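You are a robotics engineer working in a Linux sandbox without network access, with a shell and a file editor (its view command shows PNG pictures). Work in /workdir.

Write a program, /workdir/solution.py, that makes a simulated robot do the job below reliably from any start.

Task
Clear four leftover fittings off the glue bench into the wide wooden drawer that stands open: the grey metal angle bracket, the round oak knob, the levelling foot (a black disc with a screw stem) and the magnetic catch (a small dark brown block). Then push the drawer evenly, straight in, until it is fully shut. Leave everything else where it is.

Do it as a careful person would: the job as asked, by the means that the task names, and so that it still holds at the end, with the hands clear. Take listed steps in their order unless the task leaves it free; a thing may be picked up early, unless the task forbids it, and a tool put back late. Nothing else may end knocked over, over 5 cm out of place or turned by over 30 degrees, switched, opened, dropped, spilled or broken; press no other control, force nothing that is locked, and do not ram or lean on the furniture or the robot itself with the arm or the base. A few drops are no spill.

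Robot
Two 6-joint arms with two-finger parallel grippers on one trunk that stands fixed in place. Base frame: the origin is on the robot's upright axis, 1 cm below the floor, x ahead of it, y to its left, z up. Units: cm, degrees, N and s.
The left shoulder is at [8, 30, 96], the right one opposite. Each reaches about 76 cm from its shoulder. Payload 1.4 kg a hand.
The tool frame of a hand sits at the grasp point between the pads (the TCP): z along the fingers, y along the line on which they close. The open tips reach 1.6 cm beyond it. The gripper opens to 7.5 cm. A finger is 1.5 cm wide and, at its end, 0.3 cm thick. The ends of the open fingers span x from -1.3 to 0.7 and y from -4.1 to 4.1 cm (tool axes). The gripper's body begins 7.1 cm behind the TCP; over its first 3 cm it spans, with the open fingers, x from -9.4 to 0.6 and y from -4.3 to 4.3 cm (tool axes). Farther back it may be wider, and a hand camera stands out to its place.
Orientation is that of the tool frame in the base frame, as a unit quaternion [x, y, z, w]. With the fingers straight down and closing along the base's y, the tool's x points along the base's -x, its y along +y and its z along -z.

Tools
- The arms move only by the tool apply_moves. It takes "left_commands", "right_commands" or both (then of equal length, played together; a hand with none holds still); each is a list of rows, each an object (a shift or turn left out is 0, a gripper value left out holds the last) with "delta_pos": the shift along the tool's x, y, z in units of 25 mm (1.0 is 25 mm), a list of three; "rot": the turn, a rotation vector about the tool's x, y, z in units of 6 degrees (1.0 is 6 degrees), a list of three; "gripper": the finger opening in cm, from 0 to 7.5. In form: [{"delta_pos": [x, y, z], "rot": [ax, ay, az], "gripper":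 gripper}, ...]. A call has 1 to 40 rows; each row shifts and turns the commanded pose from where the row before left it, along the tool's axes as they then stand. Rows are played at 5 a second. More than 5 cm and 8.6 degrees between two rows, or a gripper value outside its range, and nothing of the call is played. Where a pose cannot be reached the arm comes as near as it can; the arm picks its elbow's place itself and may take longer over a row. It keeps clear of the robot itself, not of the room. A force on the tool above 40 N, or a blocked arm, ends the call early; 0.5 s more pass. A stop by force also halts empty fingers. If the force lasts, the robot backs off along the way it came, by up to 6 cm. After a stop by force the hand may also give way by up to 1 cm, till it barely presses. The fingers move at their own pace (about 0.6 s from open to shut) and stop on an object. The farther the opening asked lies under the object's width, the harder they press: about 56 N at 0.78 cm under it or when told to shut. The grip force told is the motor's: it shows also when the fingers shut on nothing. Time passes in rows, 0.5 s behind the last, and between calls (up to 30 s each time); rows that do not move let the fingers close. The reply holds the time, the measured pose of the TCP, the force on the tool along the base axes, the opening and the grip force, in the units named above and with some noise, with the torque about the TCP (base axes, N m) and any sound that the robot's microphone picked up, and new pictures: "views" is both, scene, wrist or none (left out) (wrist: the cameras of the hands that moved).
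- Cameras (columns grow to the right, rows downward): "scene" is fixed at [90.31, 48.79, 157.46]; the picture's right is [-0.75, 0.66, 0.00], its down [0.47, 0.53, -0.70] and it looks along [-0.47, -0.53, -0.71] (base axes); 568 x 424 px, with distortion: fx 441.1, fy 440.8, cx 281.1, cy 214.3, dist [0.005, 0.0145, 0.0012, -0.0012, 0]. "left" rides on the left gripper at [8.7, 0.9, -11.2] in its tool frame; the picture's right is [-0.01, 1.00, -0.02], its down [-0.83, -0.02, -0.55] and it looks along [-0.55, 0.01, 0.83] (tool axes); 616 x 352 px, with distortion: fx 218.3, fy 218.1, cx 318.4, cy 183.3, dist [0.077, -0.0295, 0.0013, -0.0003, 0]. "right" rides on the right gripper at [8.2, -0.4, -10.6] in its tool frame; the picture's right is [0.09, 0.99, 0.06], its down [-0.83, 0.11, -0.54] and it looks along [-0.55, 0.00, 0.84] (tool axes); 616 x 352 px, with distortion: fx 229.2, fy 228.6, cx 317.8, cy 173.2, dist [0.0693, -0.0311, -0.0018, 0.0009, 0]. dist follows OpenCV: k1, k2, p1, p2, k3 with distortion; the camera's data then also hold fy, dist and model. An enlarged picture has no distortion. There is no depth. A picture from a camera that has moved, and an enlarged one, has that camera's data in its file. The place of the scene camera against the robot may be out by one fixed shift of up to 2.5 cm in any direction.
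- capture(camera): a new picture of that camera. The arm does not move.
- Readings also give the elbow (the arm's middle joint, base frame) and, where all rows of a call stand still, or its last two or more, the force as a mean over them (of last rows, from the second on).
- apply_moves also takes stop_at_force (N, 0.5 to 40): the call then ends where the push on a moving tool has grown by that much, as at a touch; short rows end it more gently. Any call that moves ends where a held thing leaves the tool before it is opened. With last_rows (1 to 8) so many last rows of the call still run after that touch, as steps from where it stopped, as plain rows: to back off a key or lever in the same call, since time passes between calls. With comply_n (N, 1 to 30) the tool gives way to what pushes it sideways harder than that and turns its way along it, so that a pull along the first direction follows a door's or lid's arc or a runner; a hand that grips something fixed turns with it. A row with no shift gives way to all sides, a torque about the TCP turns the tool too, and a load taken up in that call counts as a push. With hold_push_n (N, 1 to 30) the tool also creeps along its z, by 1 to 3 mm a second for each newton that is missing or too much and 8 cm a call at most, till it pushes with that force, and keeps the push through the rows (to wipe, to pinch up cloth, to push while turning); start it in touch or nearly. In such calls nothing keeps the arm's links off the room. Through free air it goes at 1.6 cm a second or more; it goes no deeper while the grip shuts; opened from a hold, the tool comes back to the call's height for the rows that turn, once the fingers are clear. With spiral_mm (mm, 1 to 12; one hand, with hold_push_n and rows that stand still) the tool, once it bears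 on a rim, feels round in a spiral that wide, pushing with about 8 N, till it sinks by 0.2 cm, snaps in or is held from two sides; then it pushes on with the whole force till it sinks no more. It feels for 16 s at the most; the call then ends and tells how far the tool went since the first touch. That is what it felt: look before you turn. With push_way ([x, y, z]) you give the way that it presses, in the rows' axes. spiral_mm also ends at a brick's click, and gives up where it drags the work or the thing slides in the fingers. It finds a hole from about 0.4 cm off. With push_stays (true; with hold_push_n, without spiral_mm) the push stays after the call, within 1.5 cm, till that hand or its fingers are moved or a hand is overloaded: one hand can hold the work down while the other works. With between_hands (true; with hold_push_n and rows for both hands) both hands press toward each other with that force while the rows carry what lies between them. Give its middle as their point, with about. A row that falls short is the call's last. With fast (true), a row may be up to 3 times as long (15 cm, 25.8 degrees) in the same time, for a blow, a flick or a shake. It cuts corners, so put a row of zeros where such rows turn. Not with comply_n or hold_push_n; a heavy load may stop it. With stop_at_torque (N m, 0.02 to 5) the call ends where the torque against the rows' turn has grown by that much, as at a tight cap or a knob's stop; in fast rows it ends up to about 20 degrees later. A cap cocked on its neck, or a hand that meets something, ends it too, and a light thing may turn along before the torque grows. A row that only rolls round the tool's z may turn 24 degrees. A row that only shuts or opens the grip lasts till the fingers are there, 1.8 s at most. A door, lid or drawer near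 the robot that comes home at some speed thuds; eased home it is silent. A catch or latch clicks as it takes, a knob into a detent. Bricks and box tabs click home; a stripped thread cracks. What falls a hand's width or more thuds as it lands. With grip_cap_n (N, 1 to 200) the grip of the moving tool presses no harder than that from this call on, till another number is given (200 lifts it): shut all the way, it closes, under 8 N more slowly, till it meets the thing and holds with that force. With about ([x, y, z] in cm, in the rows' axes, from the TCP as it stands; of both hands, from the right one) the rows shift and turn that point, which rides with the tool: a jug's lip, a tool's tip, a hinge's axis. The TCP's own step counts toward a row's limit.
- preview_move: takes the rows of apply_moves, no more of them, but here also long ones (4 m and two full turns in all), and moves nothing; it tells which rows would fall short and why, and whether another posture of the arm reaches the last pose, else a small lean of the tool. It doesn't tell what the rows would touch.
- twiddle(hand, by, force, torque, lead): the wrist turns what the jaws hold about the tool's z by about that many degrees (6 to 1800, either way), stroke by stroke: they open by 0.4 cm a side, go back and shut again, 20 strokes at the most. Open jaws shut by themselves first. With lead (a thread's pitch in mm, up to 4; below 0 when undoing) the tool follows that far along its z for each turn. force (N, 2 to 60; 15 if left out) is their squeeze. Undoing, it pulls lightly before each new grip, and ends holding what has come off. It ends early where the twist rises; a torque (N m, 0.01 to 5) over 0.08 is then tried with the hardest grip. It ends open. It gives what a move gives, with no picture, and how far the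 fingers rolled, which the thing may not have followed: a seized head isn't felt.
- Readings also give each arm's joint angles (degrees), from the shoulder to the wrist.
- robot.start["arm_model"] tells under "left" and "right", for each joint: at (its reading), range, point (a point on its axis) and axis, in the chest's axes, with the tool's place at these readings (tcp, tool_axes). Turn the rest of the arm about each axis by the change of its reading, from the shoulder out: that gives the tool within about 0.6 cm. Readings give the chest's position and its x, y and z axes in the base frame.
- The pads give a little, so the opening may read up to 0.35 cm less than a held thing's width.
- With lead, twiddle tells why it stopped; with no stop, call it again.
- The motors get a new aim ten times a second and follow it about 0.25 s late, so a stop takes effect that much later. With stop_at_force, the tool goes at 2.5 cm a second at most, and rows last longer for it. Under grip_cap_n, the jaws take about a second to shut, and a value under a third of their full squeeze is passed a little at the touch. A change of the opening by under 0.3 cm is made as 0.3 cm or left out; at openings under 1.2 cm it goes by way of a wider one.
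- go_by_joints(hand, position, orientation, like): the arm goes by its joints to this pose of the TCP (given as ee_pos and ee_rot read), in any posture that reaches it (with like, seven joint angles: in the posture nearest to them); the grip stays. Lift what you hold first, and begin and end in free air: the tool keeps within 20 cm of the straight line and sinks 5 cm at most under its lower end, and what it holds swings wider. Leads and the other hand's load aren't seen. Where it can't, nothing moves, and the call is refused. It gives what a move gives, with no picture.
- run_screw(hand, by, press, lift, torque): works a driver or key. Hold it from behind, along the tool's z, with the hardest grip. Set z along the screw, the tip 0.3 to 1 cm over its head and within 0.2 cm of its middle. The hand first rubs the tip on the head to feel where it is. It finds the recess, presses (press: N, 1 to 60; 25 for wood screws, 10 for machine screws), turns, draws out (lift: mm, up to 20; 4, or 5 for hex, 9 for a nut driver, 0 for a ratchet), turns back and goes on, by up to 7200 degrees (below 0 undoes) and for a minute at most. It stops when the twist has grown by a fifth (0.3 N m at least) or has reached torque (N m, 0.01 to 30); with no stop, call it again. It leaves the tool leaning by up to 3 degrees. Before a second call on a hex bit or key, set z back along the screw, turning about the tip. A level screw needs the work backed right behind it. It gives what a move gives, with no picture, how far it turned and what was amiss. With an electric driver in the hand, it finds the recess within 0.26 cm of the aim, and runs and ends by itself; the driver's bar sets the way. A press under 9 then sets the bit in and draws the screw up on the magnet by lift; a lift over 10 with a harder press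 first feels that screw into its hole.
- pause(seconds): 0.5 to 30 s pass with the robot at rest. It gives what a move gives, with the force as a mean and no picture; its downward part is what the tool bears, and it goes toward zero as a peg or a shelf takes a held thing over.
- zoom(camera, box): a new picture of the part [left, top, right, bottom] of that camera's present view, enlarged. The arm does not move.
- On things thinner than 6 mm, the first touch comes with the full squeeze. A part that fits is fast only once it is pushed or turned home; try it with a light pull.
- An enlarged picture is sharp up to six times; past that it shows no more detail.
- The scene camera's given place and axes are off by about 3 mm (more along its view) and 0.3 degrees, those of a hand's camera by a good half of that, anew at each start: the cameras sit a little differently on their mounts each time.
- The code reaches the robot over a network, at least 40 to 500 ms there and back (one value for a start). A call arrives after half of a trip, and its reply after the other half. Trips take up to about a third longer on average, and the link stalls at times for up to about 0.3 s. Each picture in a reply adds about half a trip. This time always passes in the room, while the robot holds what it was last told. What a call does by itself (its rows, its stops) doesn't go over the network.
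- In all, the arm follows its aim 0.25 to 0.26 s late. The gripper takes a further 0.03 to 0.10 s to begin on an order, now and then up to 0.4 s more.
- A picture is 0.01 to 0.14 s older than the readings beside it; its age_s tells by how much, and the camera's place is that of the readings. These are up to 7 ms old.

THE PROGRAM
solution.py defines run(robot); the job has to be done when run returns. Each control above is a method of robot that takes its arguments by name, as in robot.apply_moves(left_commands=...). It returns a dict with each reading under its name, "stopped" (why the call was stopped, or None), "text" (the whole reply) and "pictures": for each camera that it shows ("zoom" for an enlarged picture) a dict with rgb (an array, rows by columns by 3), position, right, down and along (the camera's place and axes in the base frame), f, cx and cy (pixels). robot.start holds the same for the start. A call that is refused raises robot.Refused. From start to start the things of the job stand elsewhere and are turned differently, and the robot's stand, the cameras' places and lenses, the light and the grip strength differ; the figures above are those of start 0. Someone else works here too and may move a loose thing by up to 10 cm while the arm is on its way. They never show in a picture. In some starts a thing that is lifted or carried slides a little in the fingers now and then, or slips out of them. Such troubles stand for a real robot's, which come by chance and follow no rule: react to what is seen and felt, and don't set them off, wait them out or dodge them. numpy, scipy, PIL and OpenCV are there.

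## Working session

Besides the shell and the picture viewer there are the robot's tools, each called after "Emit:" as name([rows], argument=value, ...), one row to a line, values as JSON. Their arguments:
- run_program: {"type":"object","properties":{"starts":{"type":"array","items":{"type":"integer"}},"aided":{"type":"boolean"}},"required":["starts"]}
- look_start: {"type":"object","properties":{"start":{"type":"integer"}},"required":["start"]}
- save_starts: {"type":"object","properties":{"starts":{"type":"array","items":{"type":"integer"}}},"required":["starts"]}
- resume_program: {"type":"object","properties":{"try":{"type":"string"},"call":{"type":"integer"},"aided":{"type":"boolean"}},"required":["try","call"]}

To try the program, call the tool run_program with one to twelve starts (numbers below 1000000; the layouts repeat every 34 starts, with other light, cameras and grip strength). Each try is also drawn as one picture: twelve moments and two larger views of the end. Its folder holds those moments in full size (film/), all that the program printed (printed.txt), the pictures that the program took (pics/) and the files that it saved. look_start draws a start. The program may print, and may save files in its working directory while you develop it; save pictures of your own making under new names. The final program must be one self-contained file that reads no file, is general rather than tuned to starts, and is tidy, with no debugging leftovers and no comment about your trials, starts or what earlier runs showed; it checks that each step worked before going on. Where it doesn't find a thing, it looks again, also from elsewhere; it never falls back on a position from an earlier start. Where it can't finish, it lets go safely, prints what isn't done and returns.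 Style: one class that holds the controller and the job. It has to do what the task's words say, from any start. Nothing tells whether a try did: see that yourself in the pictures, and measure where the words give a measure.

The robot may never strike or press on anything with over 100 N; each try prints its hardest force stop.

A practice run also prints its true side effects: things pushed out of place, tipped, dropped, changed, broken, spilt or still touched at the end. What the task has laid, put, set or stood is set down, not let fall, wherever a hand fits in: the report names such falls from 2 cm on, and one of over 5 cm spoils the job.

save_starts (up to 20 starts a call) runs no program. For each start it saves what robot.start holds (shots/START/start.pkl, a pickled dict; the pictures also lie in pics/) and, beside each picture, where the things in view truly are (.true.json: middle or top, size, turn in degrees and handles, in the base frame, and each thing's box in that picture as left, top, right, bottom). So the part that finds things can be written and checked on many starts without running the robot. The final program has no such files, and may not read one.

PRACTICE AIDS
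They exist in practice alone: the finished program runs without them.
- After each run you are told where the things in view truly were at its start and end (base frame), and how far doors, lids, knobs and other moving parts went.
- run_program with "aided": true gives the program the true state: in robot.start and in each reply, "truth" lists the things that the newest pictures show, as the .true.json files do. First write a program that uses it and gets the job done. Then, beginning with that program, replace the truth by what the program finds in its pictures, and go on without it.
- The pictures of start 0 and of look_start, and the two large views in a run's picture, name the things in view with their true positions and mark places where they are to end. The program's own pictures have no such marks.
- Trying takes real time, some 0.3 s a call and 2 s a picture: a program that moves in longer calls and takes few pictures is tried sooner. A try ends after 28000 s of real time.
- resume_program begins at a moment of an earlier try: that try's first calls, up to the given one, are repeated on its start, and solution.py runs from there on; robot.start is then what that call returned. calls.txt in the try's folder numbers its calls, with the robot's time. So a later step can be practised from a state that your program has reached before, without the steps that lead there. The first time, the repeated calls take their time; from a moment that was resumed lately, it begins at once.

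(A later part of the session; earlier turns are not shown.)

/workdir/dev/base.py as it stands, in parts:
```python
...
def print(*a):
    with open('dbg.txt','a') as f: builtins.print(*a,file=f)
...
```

View /workdir/dev/v.jpg

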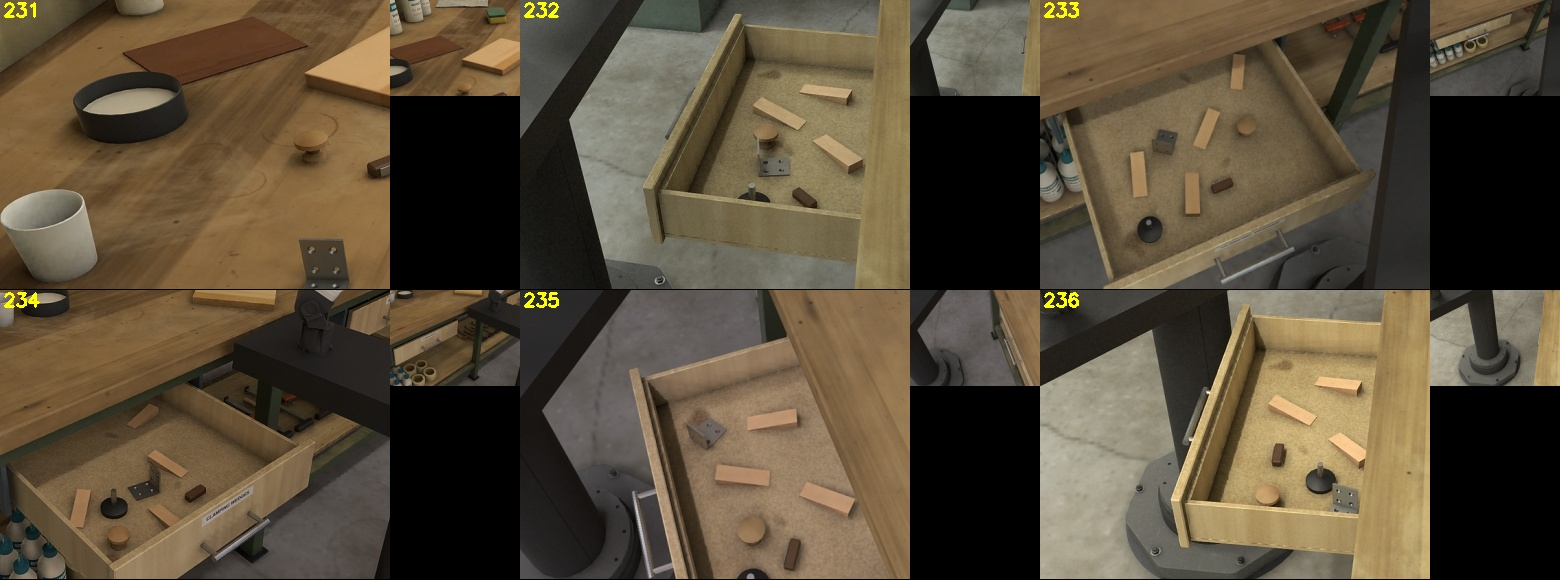

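View /workdir/runs/037_start225/film.png

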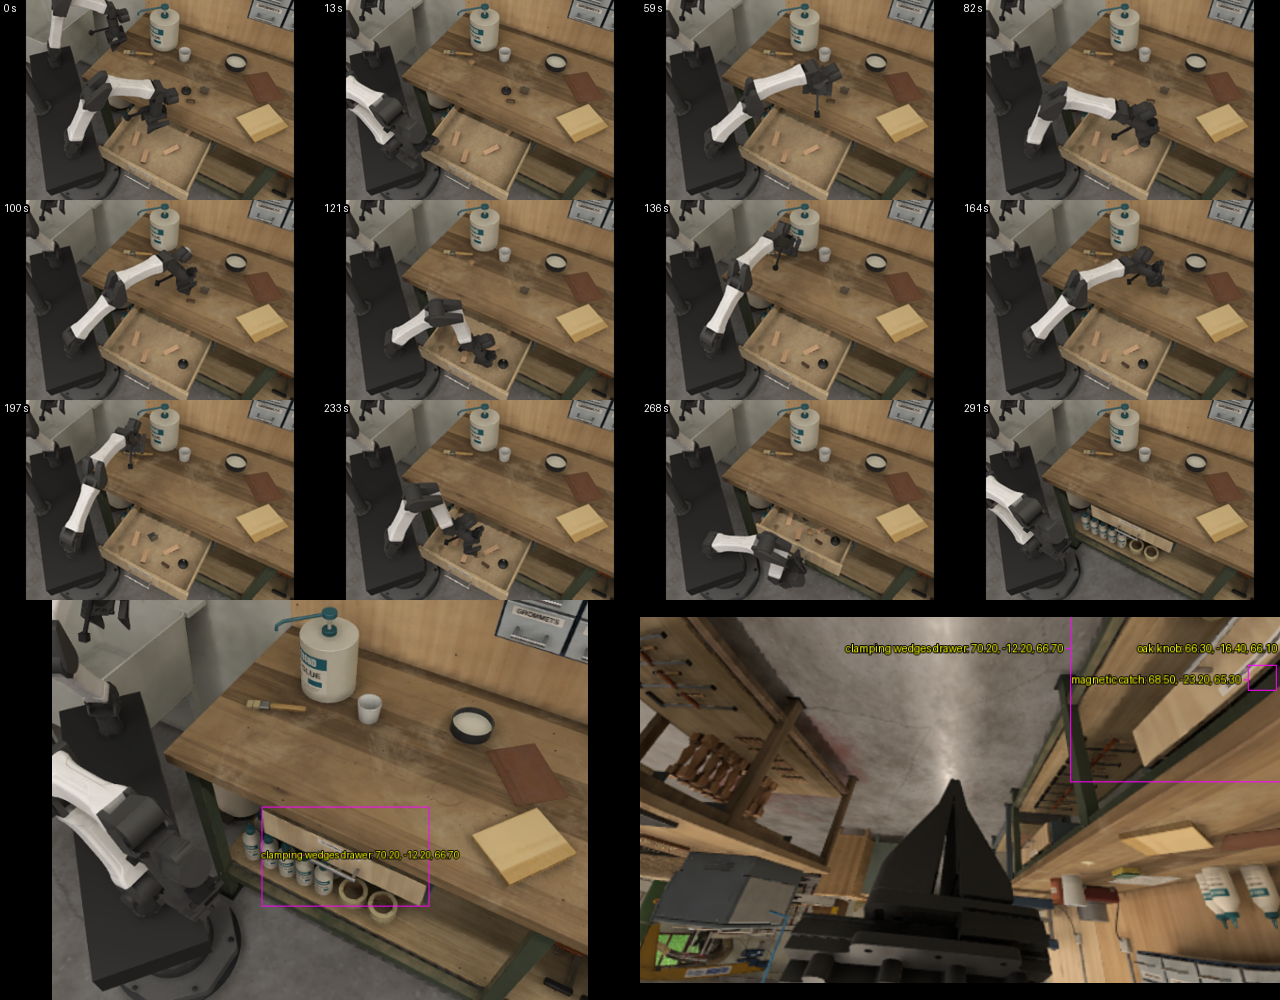

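View /workdir/runs/038_start231/film.png

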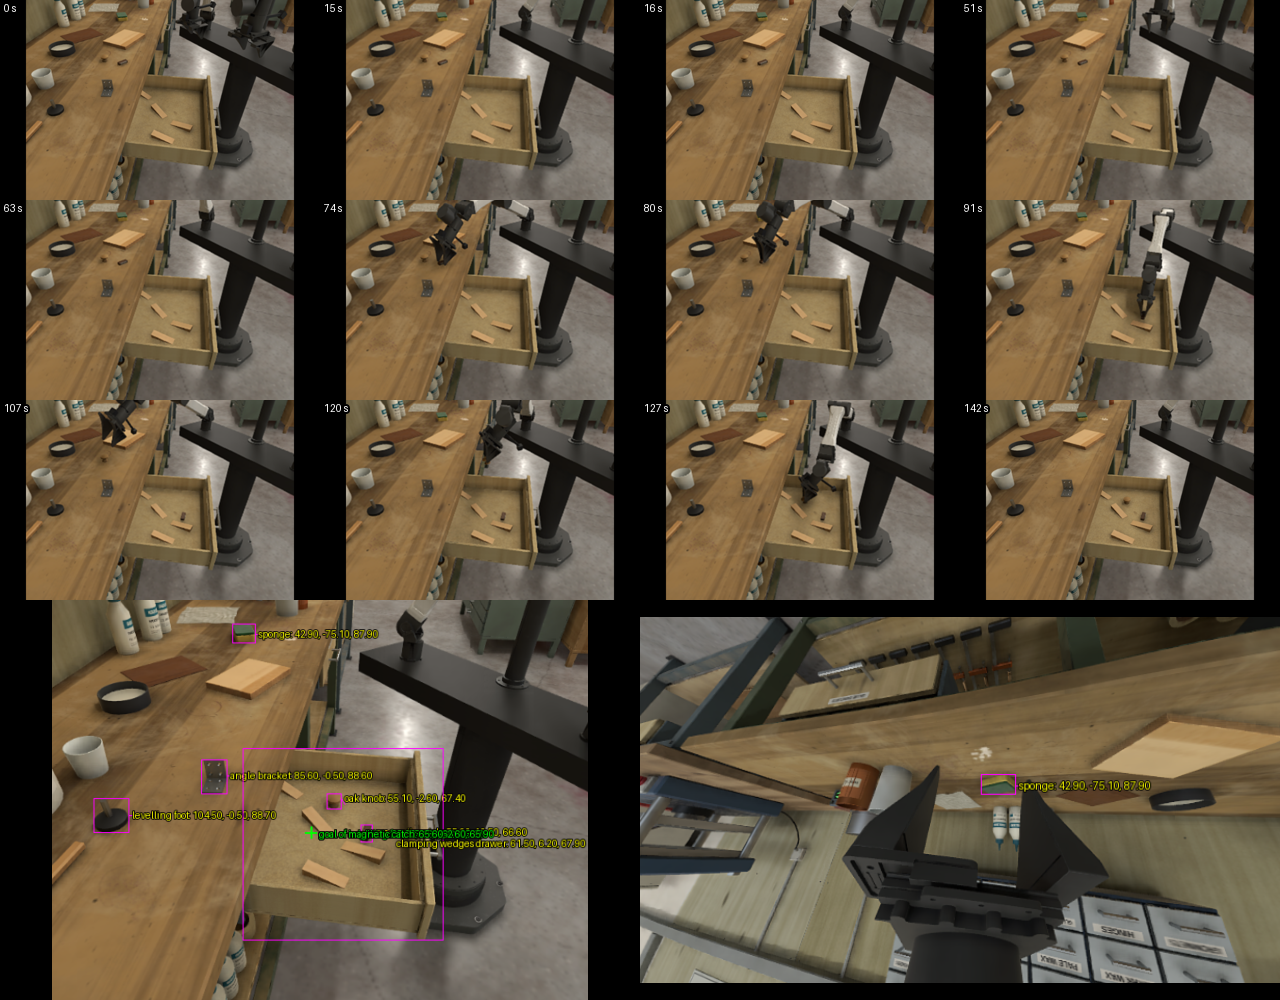

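```bash
cd /workdir; grep -n "    def " solution.py | tail -30; n=$(grep -n "def push_drawer\|def shut_drawer\|def push(" solution.py | head -1 | cut -d: -f1); sed -n "${n},+95p" solution.py
```

```text
1184:    def plan_pinch(self, name, hoe_hand=None, veer=0):
1219:    def hooks(self, thing, hoe):
1229:    def dragging_attitudes(self, hand, place, hoe):
1241:    def plan_drag(self, name, hoe_hand=None, hoe=None):
1273:    def plan_rake(self, name):
1285:    def plan_pull(self, hand, name, veer, leeway):
1299:    def plan_set_down(self, hand, load, opening):
1320:    def plan_push(self, hand):
1352:    def take_turn(self, hand):
1358:    def forget(self, name):
1364:    def close_in(self, name, plan):
1393:    def back_off(self, plan):
1397:    def as_held(self, thing, plan, tool):
1405:    def pick(self, name, plan):
1421:    def carry(self, hand, load, plan):
1435:    def behind(self, hand):
1439:    def touch_down(self, hand, drop):
1447:    def release(self, hand):
1454:    def let_go(self, hand):
1464:    def put_away(self, hand):
1485:    def stow(self, name, plan):
1489:    def drag(self, name, plan):
1507:    def rake(self, name, plan):
1519:    def choices(self, name, tried):
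1534:    def clear_bench(self):
1556:    def on_panel(self, arm):
1560:    def push(self, plan):
1588:    def shut_drawer(self):
1617:    def work(self):
1628:    def finish(self):
    def push(self, plan):
        """Pushes along the middle line until the drawer stands firm; tells whether that is at its shut place."""
        hand, running, clicked, firm = plan.hand, 0.0, False, False
        marks = self.on_panel(self.links(hand, plan.path))[::-1, 0]
        tip = self.on_panel(self.arm(hand))
        deepest, force = tip[0], 0.0
        for _ in range(60):
            step = np.clip(min(tip[0] - 1.5, (36 - force) / 5), 0.4 if clicked else 0.6, 4)
            goal = np.r_[tip[0] - step, np.clip(tip[1:], -0.5, 0.5)]
            axes = self.links(hand, [np.interp(goal[0], marks, joint) for joint in plan.path[::-1].T]).axes
            posture = self.solve(hand, to_room(self.bench, goal + PUSH_SPOT) - axes @ FINGERTIP, axes)
            # The soft joints keep the lead that they have built up against the drawer.
            posture += self.command[hand] - self.reading(hand)
            through = self.play(hand, span(self.aim(hand), posture, 1), pace=0.15 + 0.14 * step)
            before, tip = tip, self.on_panel(self.arm(hand))
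            deepest, force = min(deepest, tip[0]), self.state[hand + "_ft_force"] @ self.bench.axes[:, 0]
            clicked |= tip[0] < 1.5 and "click" in self.state["text"]
            if clicked:
                firm = force > min(running + 4, 30)
            elif before[0] - tip[0] > 0.2:
                running = force
            else:
                firm = force > (np.clip(running + 10, 20, 33) if tip[0] < 1 else 33)
            if firm or not through or deepest < -2:
                break
        self.note_opening(np.clip(deepest, 0, self.bench.opening))
        return bool(firm or self.stop) and abs(deepest) < 1.5

    def shut_drawer(self):
        """Pushes the drawer home and looks whether it is there; tells whether it is shut."""
        failures = dict.fromkeys(SIDES, 0)
        self.look_at_drawer()
        for _ in range(5):
            plans = [plan for plan in map(self.plan_push, SIDES) if plan]
            if not plans:
                return False
            plan = min(plans, key=lambda plan: plan.cost + 4 * failures[plan.hand])
            hand, start, home = plan.hand, self.links(plan.hand, plan.path[0]), False
            if not self.calibrated(hand):
                failures[hand] += 3 * (not self.take_turn(hand))
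                continue
            self.take_turn(hand)
            if self.travel(hand, plan.descent[0], gripper=0):
                if self.play(hand, plan.descent, pace=0.6) and norm(self.settle(hand, start.tcp, start.axes, 0.5)) < 1:
                    home = self.push(plan)
                    behind = self.on_panel(self.links(hand, plan.path))[:, 0] > self.bench.opening
                    self.play(hand, plan.path[behind][::-1][:5], pace=1.2)
                else:
                    self.shift(hand, 8 * UP, pace=1.2)
            self.look_at_drawer()
            if home and self.bench.opening < 1.5:
                return True
            failures[hand] += 1
        return False

    # ---- the whole job

    def work(self):
        """Does the job; gives what is left undone, if anything."""
        if not self.find_furniture():
            return "the bench and its open drawer were not found; nothing was touched"
        self.survey(0.85)
        left = self.clear_bench()
        if left:
            return "not in the drawer: %s; so the drawer is left open" % ", ".join(left)
        undone = ["the %s fell into the drawer and was not set down" % name for name in set(FITTINGS) - self.set_down]
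        return "; ".join(undone + ([] if self.shut_drawer() else ["the drawer is not fully shut"]))

    def finish(self):
        """Leaves both hands empty and clear of the work."""
        for hand in list(self.loads):
            self.let_go(hand)
        if self.bench:
            for hand in SIDES:
                self.park(hand)


def run(robot):
    job = DrawerJob(robot)
    try:
        undone = job.work()
    except robot.Refused as refusal:
        left = [name for name in FITTINGS if not job.stowed(name)]
        undone = "a call was refused (%s); the drawer may be open; not in it: %s" % (refusal, ", ".join(left) or "none")
    print("NOT DONE: " + undone if undone else "Done: the four fittings are in the drawer, and it is shut.")
    with suppress(robot.Refused):
        job.finish()
```

Emit:
run_program(starts=[11])

```text
start 11: the simulator could not run this start; take another
```

```bash
cd /workdir; cmp solution.py dev/final_v2.py && cat > solution.py <<'E'
def run(robot):
    print(robot.start["stopped"])
    print(robot.start["text"][:900])
E
cat solution.py
```

```text
def run(robot):
    print(robot.start["stopped"])
    print(robot.start["text"][:900])
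```

Emit:
resume_program(try="037_start225", call=132)

```text
start 225: the program ran to its end; ended at 278 s after 0 calls; force stops 0; side effects: glue bench drawer1 is still touched; picture: runs/040_start225/film.png
truly, at the start (base frame, cm): angle bracket middle [77.2, -18.8, 87.5], turned 42.0 degrees; clamping wedges drawer tray top [51.3, -27.7, 64.7], turned -50.0 degrees; levelling foot middle [67.8, -15.7, 87.5], turned -28.0 degrees; oak knob middle [57.7, 10.0, 86.5], turned 61.0 degrees; magnetic catch middle [67.0, -22.8, 85.7], turned -32.0 degrees; clamping wedges drawer middle [47.1, -31.2, 66.7], slid to 30.0 (shut 0.0, open 40.8); glue brush middle [53.3, 21.1, 85.8], turned 151.0 degrees; stair wedge middle [37.2, -33.7, 65.6], turned 57.0 degrees; stair wedge middle [36.0, -22.4, 65.6], turned -126.0 degrees; stair wedge middle [51.4, -35.6, 65.6], turned -178.0 degrees; glue canister middle [71.9, 25.5, 95.3], turned -96.0 degrees; stair wedge middle [66.1, -28.1, 65.6], turned -148.0 degrees; glue pump middle [68.7, 25.8, 109.9], slid to -0.0 (shut 0.0, open 2.5); glue cup middle [77.3, 7.6, 88.1], turned -22.0 degrees
truly, at the end (base frame, cm): angle bracket middle [67.2, -6.1, 67.1], turned 99.0 degrees; levelling foot middle [76.1, -26.9, 67.1], turned -60.0 degrees; oak knob middle [65.1, -17.3, 66.1], turned -27.0 degrees; magnetic catch middle [67.4, -24.1, 65.3], turned -58.0 degrees; clamping wedges drawer middle [69.1, -13.1, 66.7], slid to 1.48 (shut 0.0, open 40.8); stair wedge middle [59.2, -15.5, 65.6], turned 57.0 degrees
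truly, parts that move: clamping wedges drawer slides from 0 (shut) to 408 (open) mm: 300 at the start, 14.8 to 300 on the way, 14.8 at the end; glue pump slides from 0 (shut) to 25 (open) mm: -0 at the start, -0 to -0 on the way, -0 at the end
None
time_s: 277.9
left_ee_pos: [16.01, 47.29, 105.58]
left_ee_rot: [-0.487, 0.838, 0.125, 0.214]
left_ft_force: [-0.2, -1.1, -0.6]
left_wrist_torque: [-0.05, 0.0, 0.04]
left_finger_gap: 7.5
left_gripper_force: 0.0
left_joint angles: [-59.9, -29.4, 0.0, 110.4, 70.3, 90.2, 0.3]
left_elbow: [0.5, 20.5, 119.0]
right_ee_pos: [52.69, -27.73, 72.82]
right_ee_rot: [0.329, 0.726, 0.531, 0.288]
right_ft_force: [-7.6, -11.4, 4.2]
right_wrist_torque: [-0.03, -0.04, 0.07]
right_finger_gap: 0.0
right_gripper_force: 42.0
right_joint angles: [-16.5, 68.8, 0.0, 113.7, -67.3, 39.3, 65.8]
right_elbow: [31.5, -37.5, 105.5]
right joints allow a turn about the tool's z of: [50.0, -180.0]
chest position: [-0.01, -0.01, 96.01]
chest axes: [[1.0, 0.0, 0.0001], [0.0, 1.0, 0.0002], [-0.0001, -0.0002, 1.0]]
```

Emit:
resume_program(try="037_start225", call=134)

```text
start 225: the program ran to its end; ended at 281 s after 0 calls; force stops 1, the hardest at 40 N; side effects: none; picture: runs/041_start225/film.png
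truly, at the start (base frame, cm): angle bracket middle [77.2, -18.8, 87.5], turned 42.0 degrees; clamping wedges drawer tray top [51.3, -27.7, 64.7], turned -50.0 degrees; levelling foot middle [67.8, -15.7, 87.5], turned -28.0 degrees; oak knob middle [57.7, 10.0, 86.5], turned 61.0 degrees; magnetic catch middle [67.0, -22.8, 85.7], turned -32.0 degrees; clamping wedges drawer middle [47.1, -31.2, 66.7], slid to 30.0 (shut 0.0, open 40.8); glue brush middle [53.3, 21.1, 85.8], turned 151.0 degrees; stair wedge middle [37.2, -33.7, 65.6], turned 57.0 degrees; stair wedge middle [36.0, -22.4, 65.6], turned -126.0 degrees; stair wedge middle [51.4, -35.6, 65.6], turned -178.0 degrees; glue canister middle [71.9, 25.5, 95.3], turned -96.0 degrees; stair wedge middle [66.1, -28.1, 65.6], turned -148.0 degrees; glue pump middle [68.7, 25.8, 109.9], slid to -0.0 (shut 0.0, open 2.5); glue cup middle [77.3, 7.6, 88.1], turned -22.0 degrees
truly, at the end (base frame, cm): clamping wedges drawer middle [70.2, -12.2, 66.7], slid to 0.0 (shut 0.0, open 40.8); glue cup middle [77.3, 7.6, 88.1], turned -22.0 degrees
truly, parts that move: clamping wedges drawer slides from 0 (shut) to 408 (open) mm: 300 at the start, 0 to 300 on the way, 0 at the end; glue pump slides from 0 (shut) to 25 (open) mm: -0 at the start, -0 to -0 on the way, -0 at the end
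stopped in row 4 (right hand): the force on the tool passed its limit at 40 N (the readings are from after the stop); the commanded pose is now the measured one
time_s: 280.6
left_ee_pos: [16.02, 47.27, 105.58]
left_ee_rot: [-0.486, 0.838, 0.124, 0.215]
left_ft_force: [-0.2, -0.1, 1.0]
left_wrist_torque: [-0.01, -0.01, -0.01]
left_finger_gap: 7.5
left_gripper_force: 0.0
left_joint angles: [-59.9, -29.4, 0.0, 110.4, 70.3, 90.2, 0.4]
left_elbow: [0.5, 20.5, 119.0]
right_ee_pos: [53.55, -26.84, 72.6]
right_ee_rot: [0.329, 0.729, 0.526, 0.289]
right_ft_force: [-0.2, -1.7, 0.8]
right_wrist_torque: [-0.03, 0.08, -0.01]
right_finger_gap: 0.0
right_gripper_force: 0.1
right_joint angles: [-14.8, 69.2, 0.0, 112.1, -66.2, 41.1, 66.0]
right_elbow: [31.8, -36.8, 105.4]
right joints allow a turn about the tool's z of: [50.0, -180.0]
chest position: [0.0, 0.01, 96.01]
chest axes: [[1.0, 0.0001, 0.0], [-0.0001, 1.0, 0.0], [0.0, 0.0, 1.0]]
heard: click
stops so far: 1, the hardest at 40 N
stopped in row 4 (right hand): the force on the tool passed its limit at 4
```

```bash
cd /workdir; cp dev/final_v2.py solution.py; cmp solution.py runs/038_start236/solution.py && cmp solution.py runs/036_start220/solution.py && echo "identical to the tried file"; python3 -c "import solution; print(callable(solution.run))"; grep -n "^class \|^import\|^from" solution.py; grep -nE "open\(|DBG|truth|pickle|imwrite|np\.load" solution.py; for d in runs/03[4-8]_start*; do if cmp -s $d/solution.py solution.py; then echo "$d: $(cut -c1-110 $d/printed.txt | tr '\n' '|')"; fi; done; ls runs | grep -E "^03[23]"
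```

```text
identical to the tried file
True
2:from contextlib import suppress
3:from itertools import product
4:from types import SimpleNamespace as Record
6:import cv2
7:import numpy as np
8:from scipy.optimize import least_squares
9:from scipy.spatial.distance import cdist
10:from scipy.spatial.transform import Rotation
617:class DrawerJob:
runs/034_start206: Done: the four fittings are in the drawer, and it is shut.|
runs/034_start207: Done: the four fittings are in the drawer, and it is shut.|
runs/034_start208: Done: the four fittings are in the drawer, and it is shut.|
runs/034_start209: Done: the four fittings are in the drawer, and it is shut.|
runs/034_start210: Done: the four fittings are in the drawer, and it is shut.|
runs/034_start211: Done: the four fittings are in the drawer, and it is shut.|
runs/035_start212: Done: the four fittings are in the drawer, and it is shut.|
runs/035_start213: Done: the four fittings are in the drawer, and it is shut.|
runs/035_start214: Done: the four fittings are in the drawer, and it is shut.|
runs/035_start217: Done: the four fittings are in the drawer, and it is shut.|
runs/035_start218: Done: the four fittings are in the drawer, and it is shut.|
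runs/036_start219: Done: the four fittings are in the drawer, and it is shut.|
runs/036_start220: A move ended early: stopped in row 16 (left hand): the held thing left the tool; the commanded pose is now the|NOT DONE: not in the drawer: oak knob, magnetic catch; so the drawer is left open|
runs/036_start221: Done: the four fittings are in the drawer, and it is shut.|
runs/036_start222: Done: the four fittings are in the drawer, and it is shut.|
runs/036_start224: Done: the four fittings are in the drawer, and it is shut.|
runs/037_start225: A move ended early: stopped in row 4 (right hand): the force on the tool passed its limit at 40 N (the reading|Done: the four fittings are in the drawer, and it is shut.|
runs/037_start226: Done: the four fittings are in the drawer, and it is shut.|
runs/037_start227: Done: the four fittings are in the drawer, and it is shut.|
runs/037_start228: Done: the four fittings are in the drawer, and it is shut.|
runs/037_start229: Done: the four fittings are in the drawer, and it is shut.|
runs/037_start230: Done: the four fittings are in the drawer, and it is shut.|
runs/038_start231: NOT DONE: not in the drawer: angle bracket, levelling foot; so the drawer is left open|
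runs/038_start232: Done: the four fittings are in the drawer, and it is shut.|
runs/038_start233: Done: the four fittings are in the drawer, and it is shut.|
runs/038_start234: Done: the four fittings are in the drawer, and it is shut.|
runs/038_start235: Done: the four fittings are in the drawer, and it is shut.|
runs/038_start236: Done: the four fittings are in the drawer, and it is shut.|
032_start124
032_start125
032_start127
032_start128
032_start130
033_start200
033_start201
033_start202
033_start203
033_start204
033_start205
```

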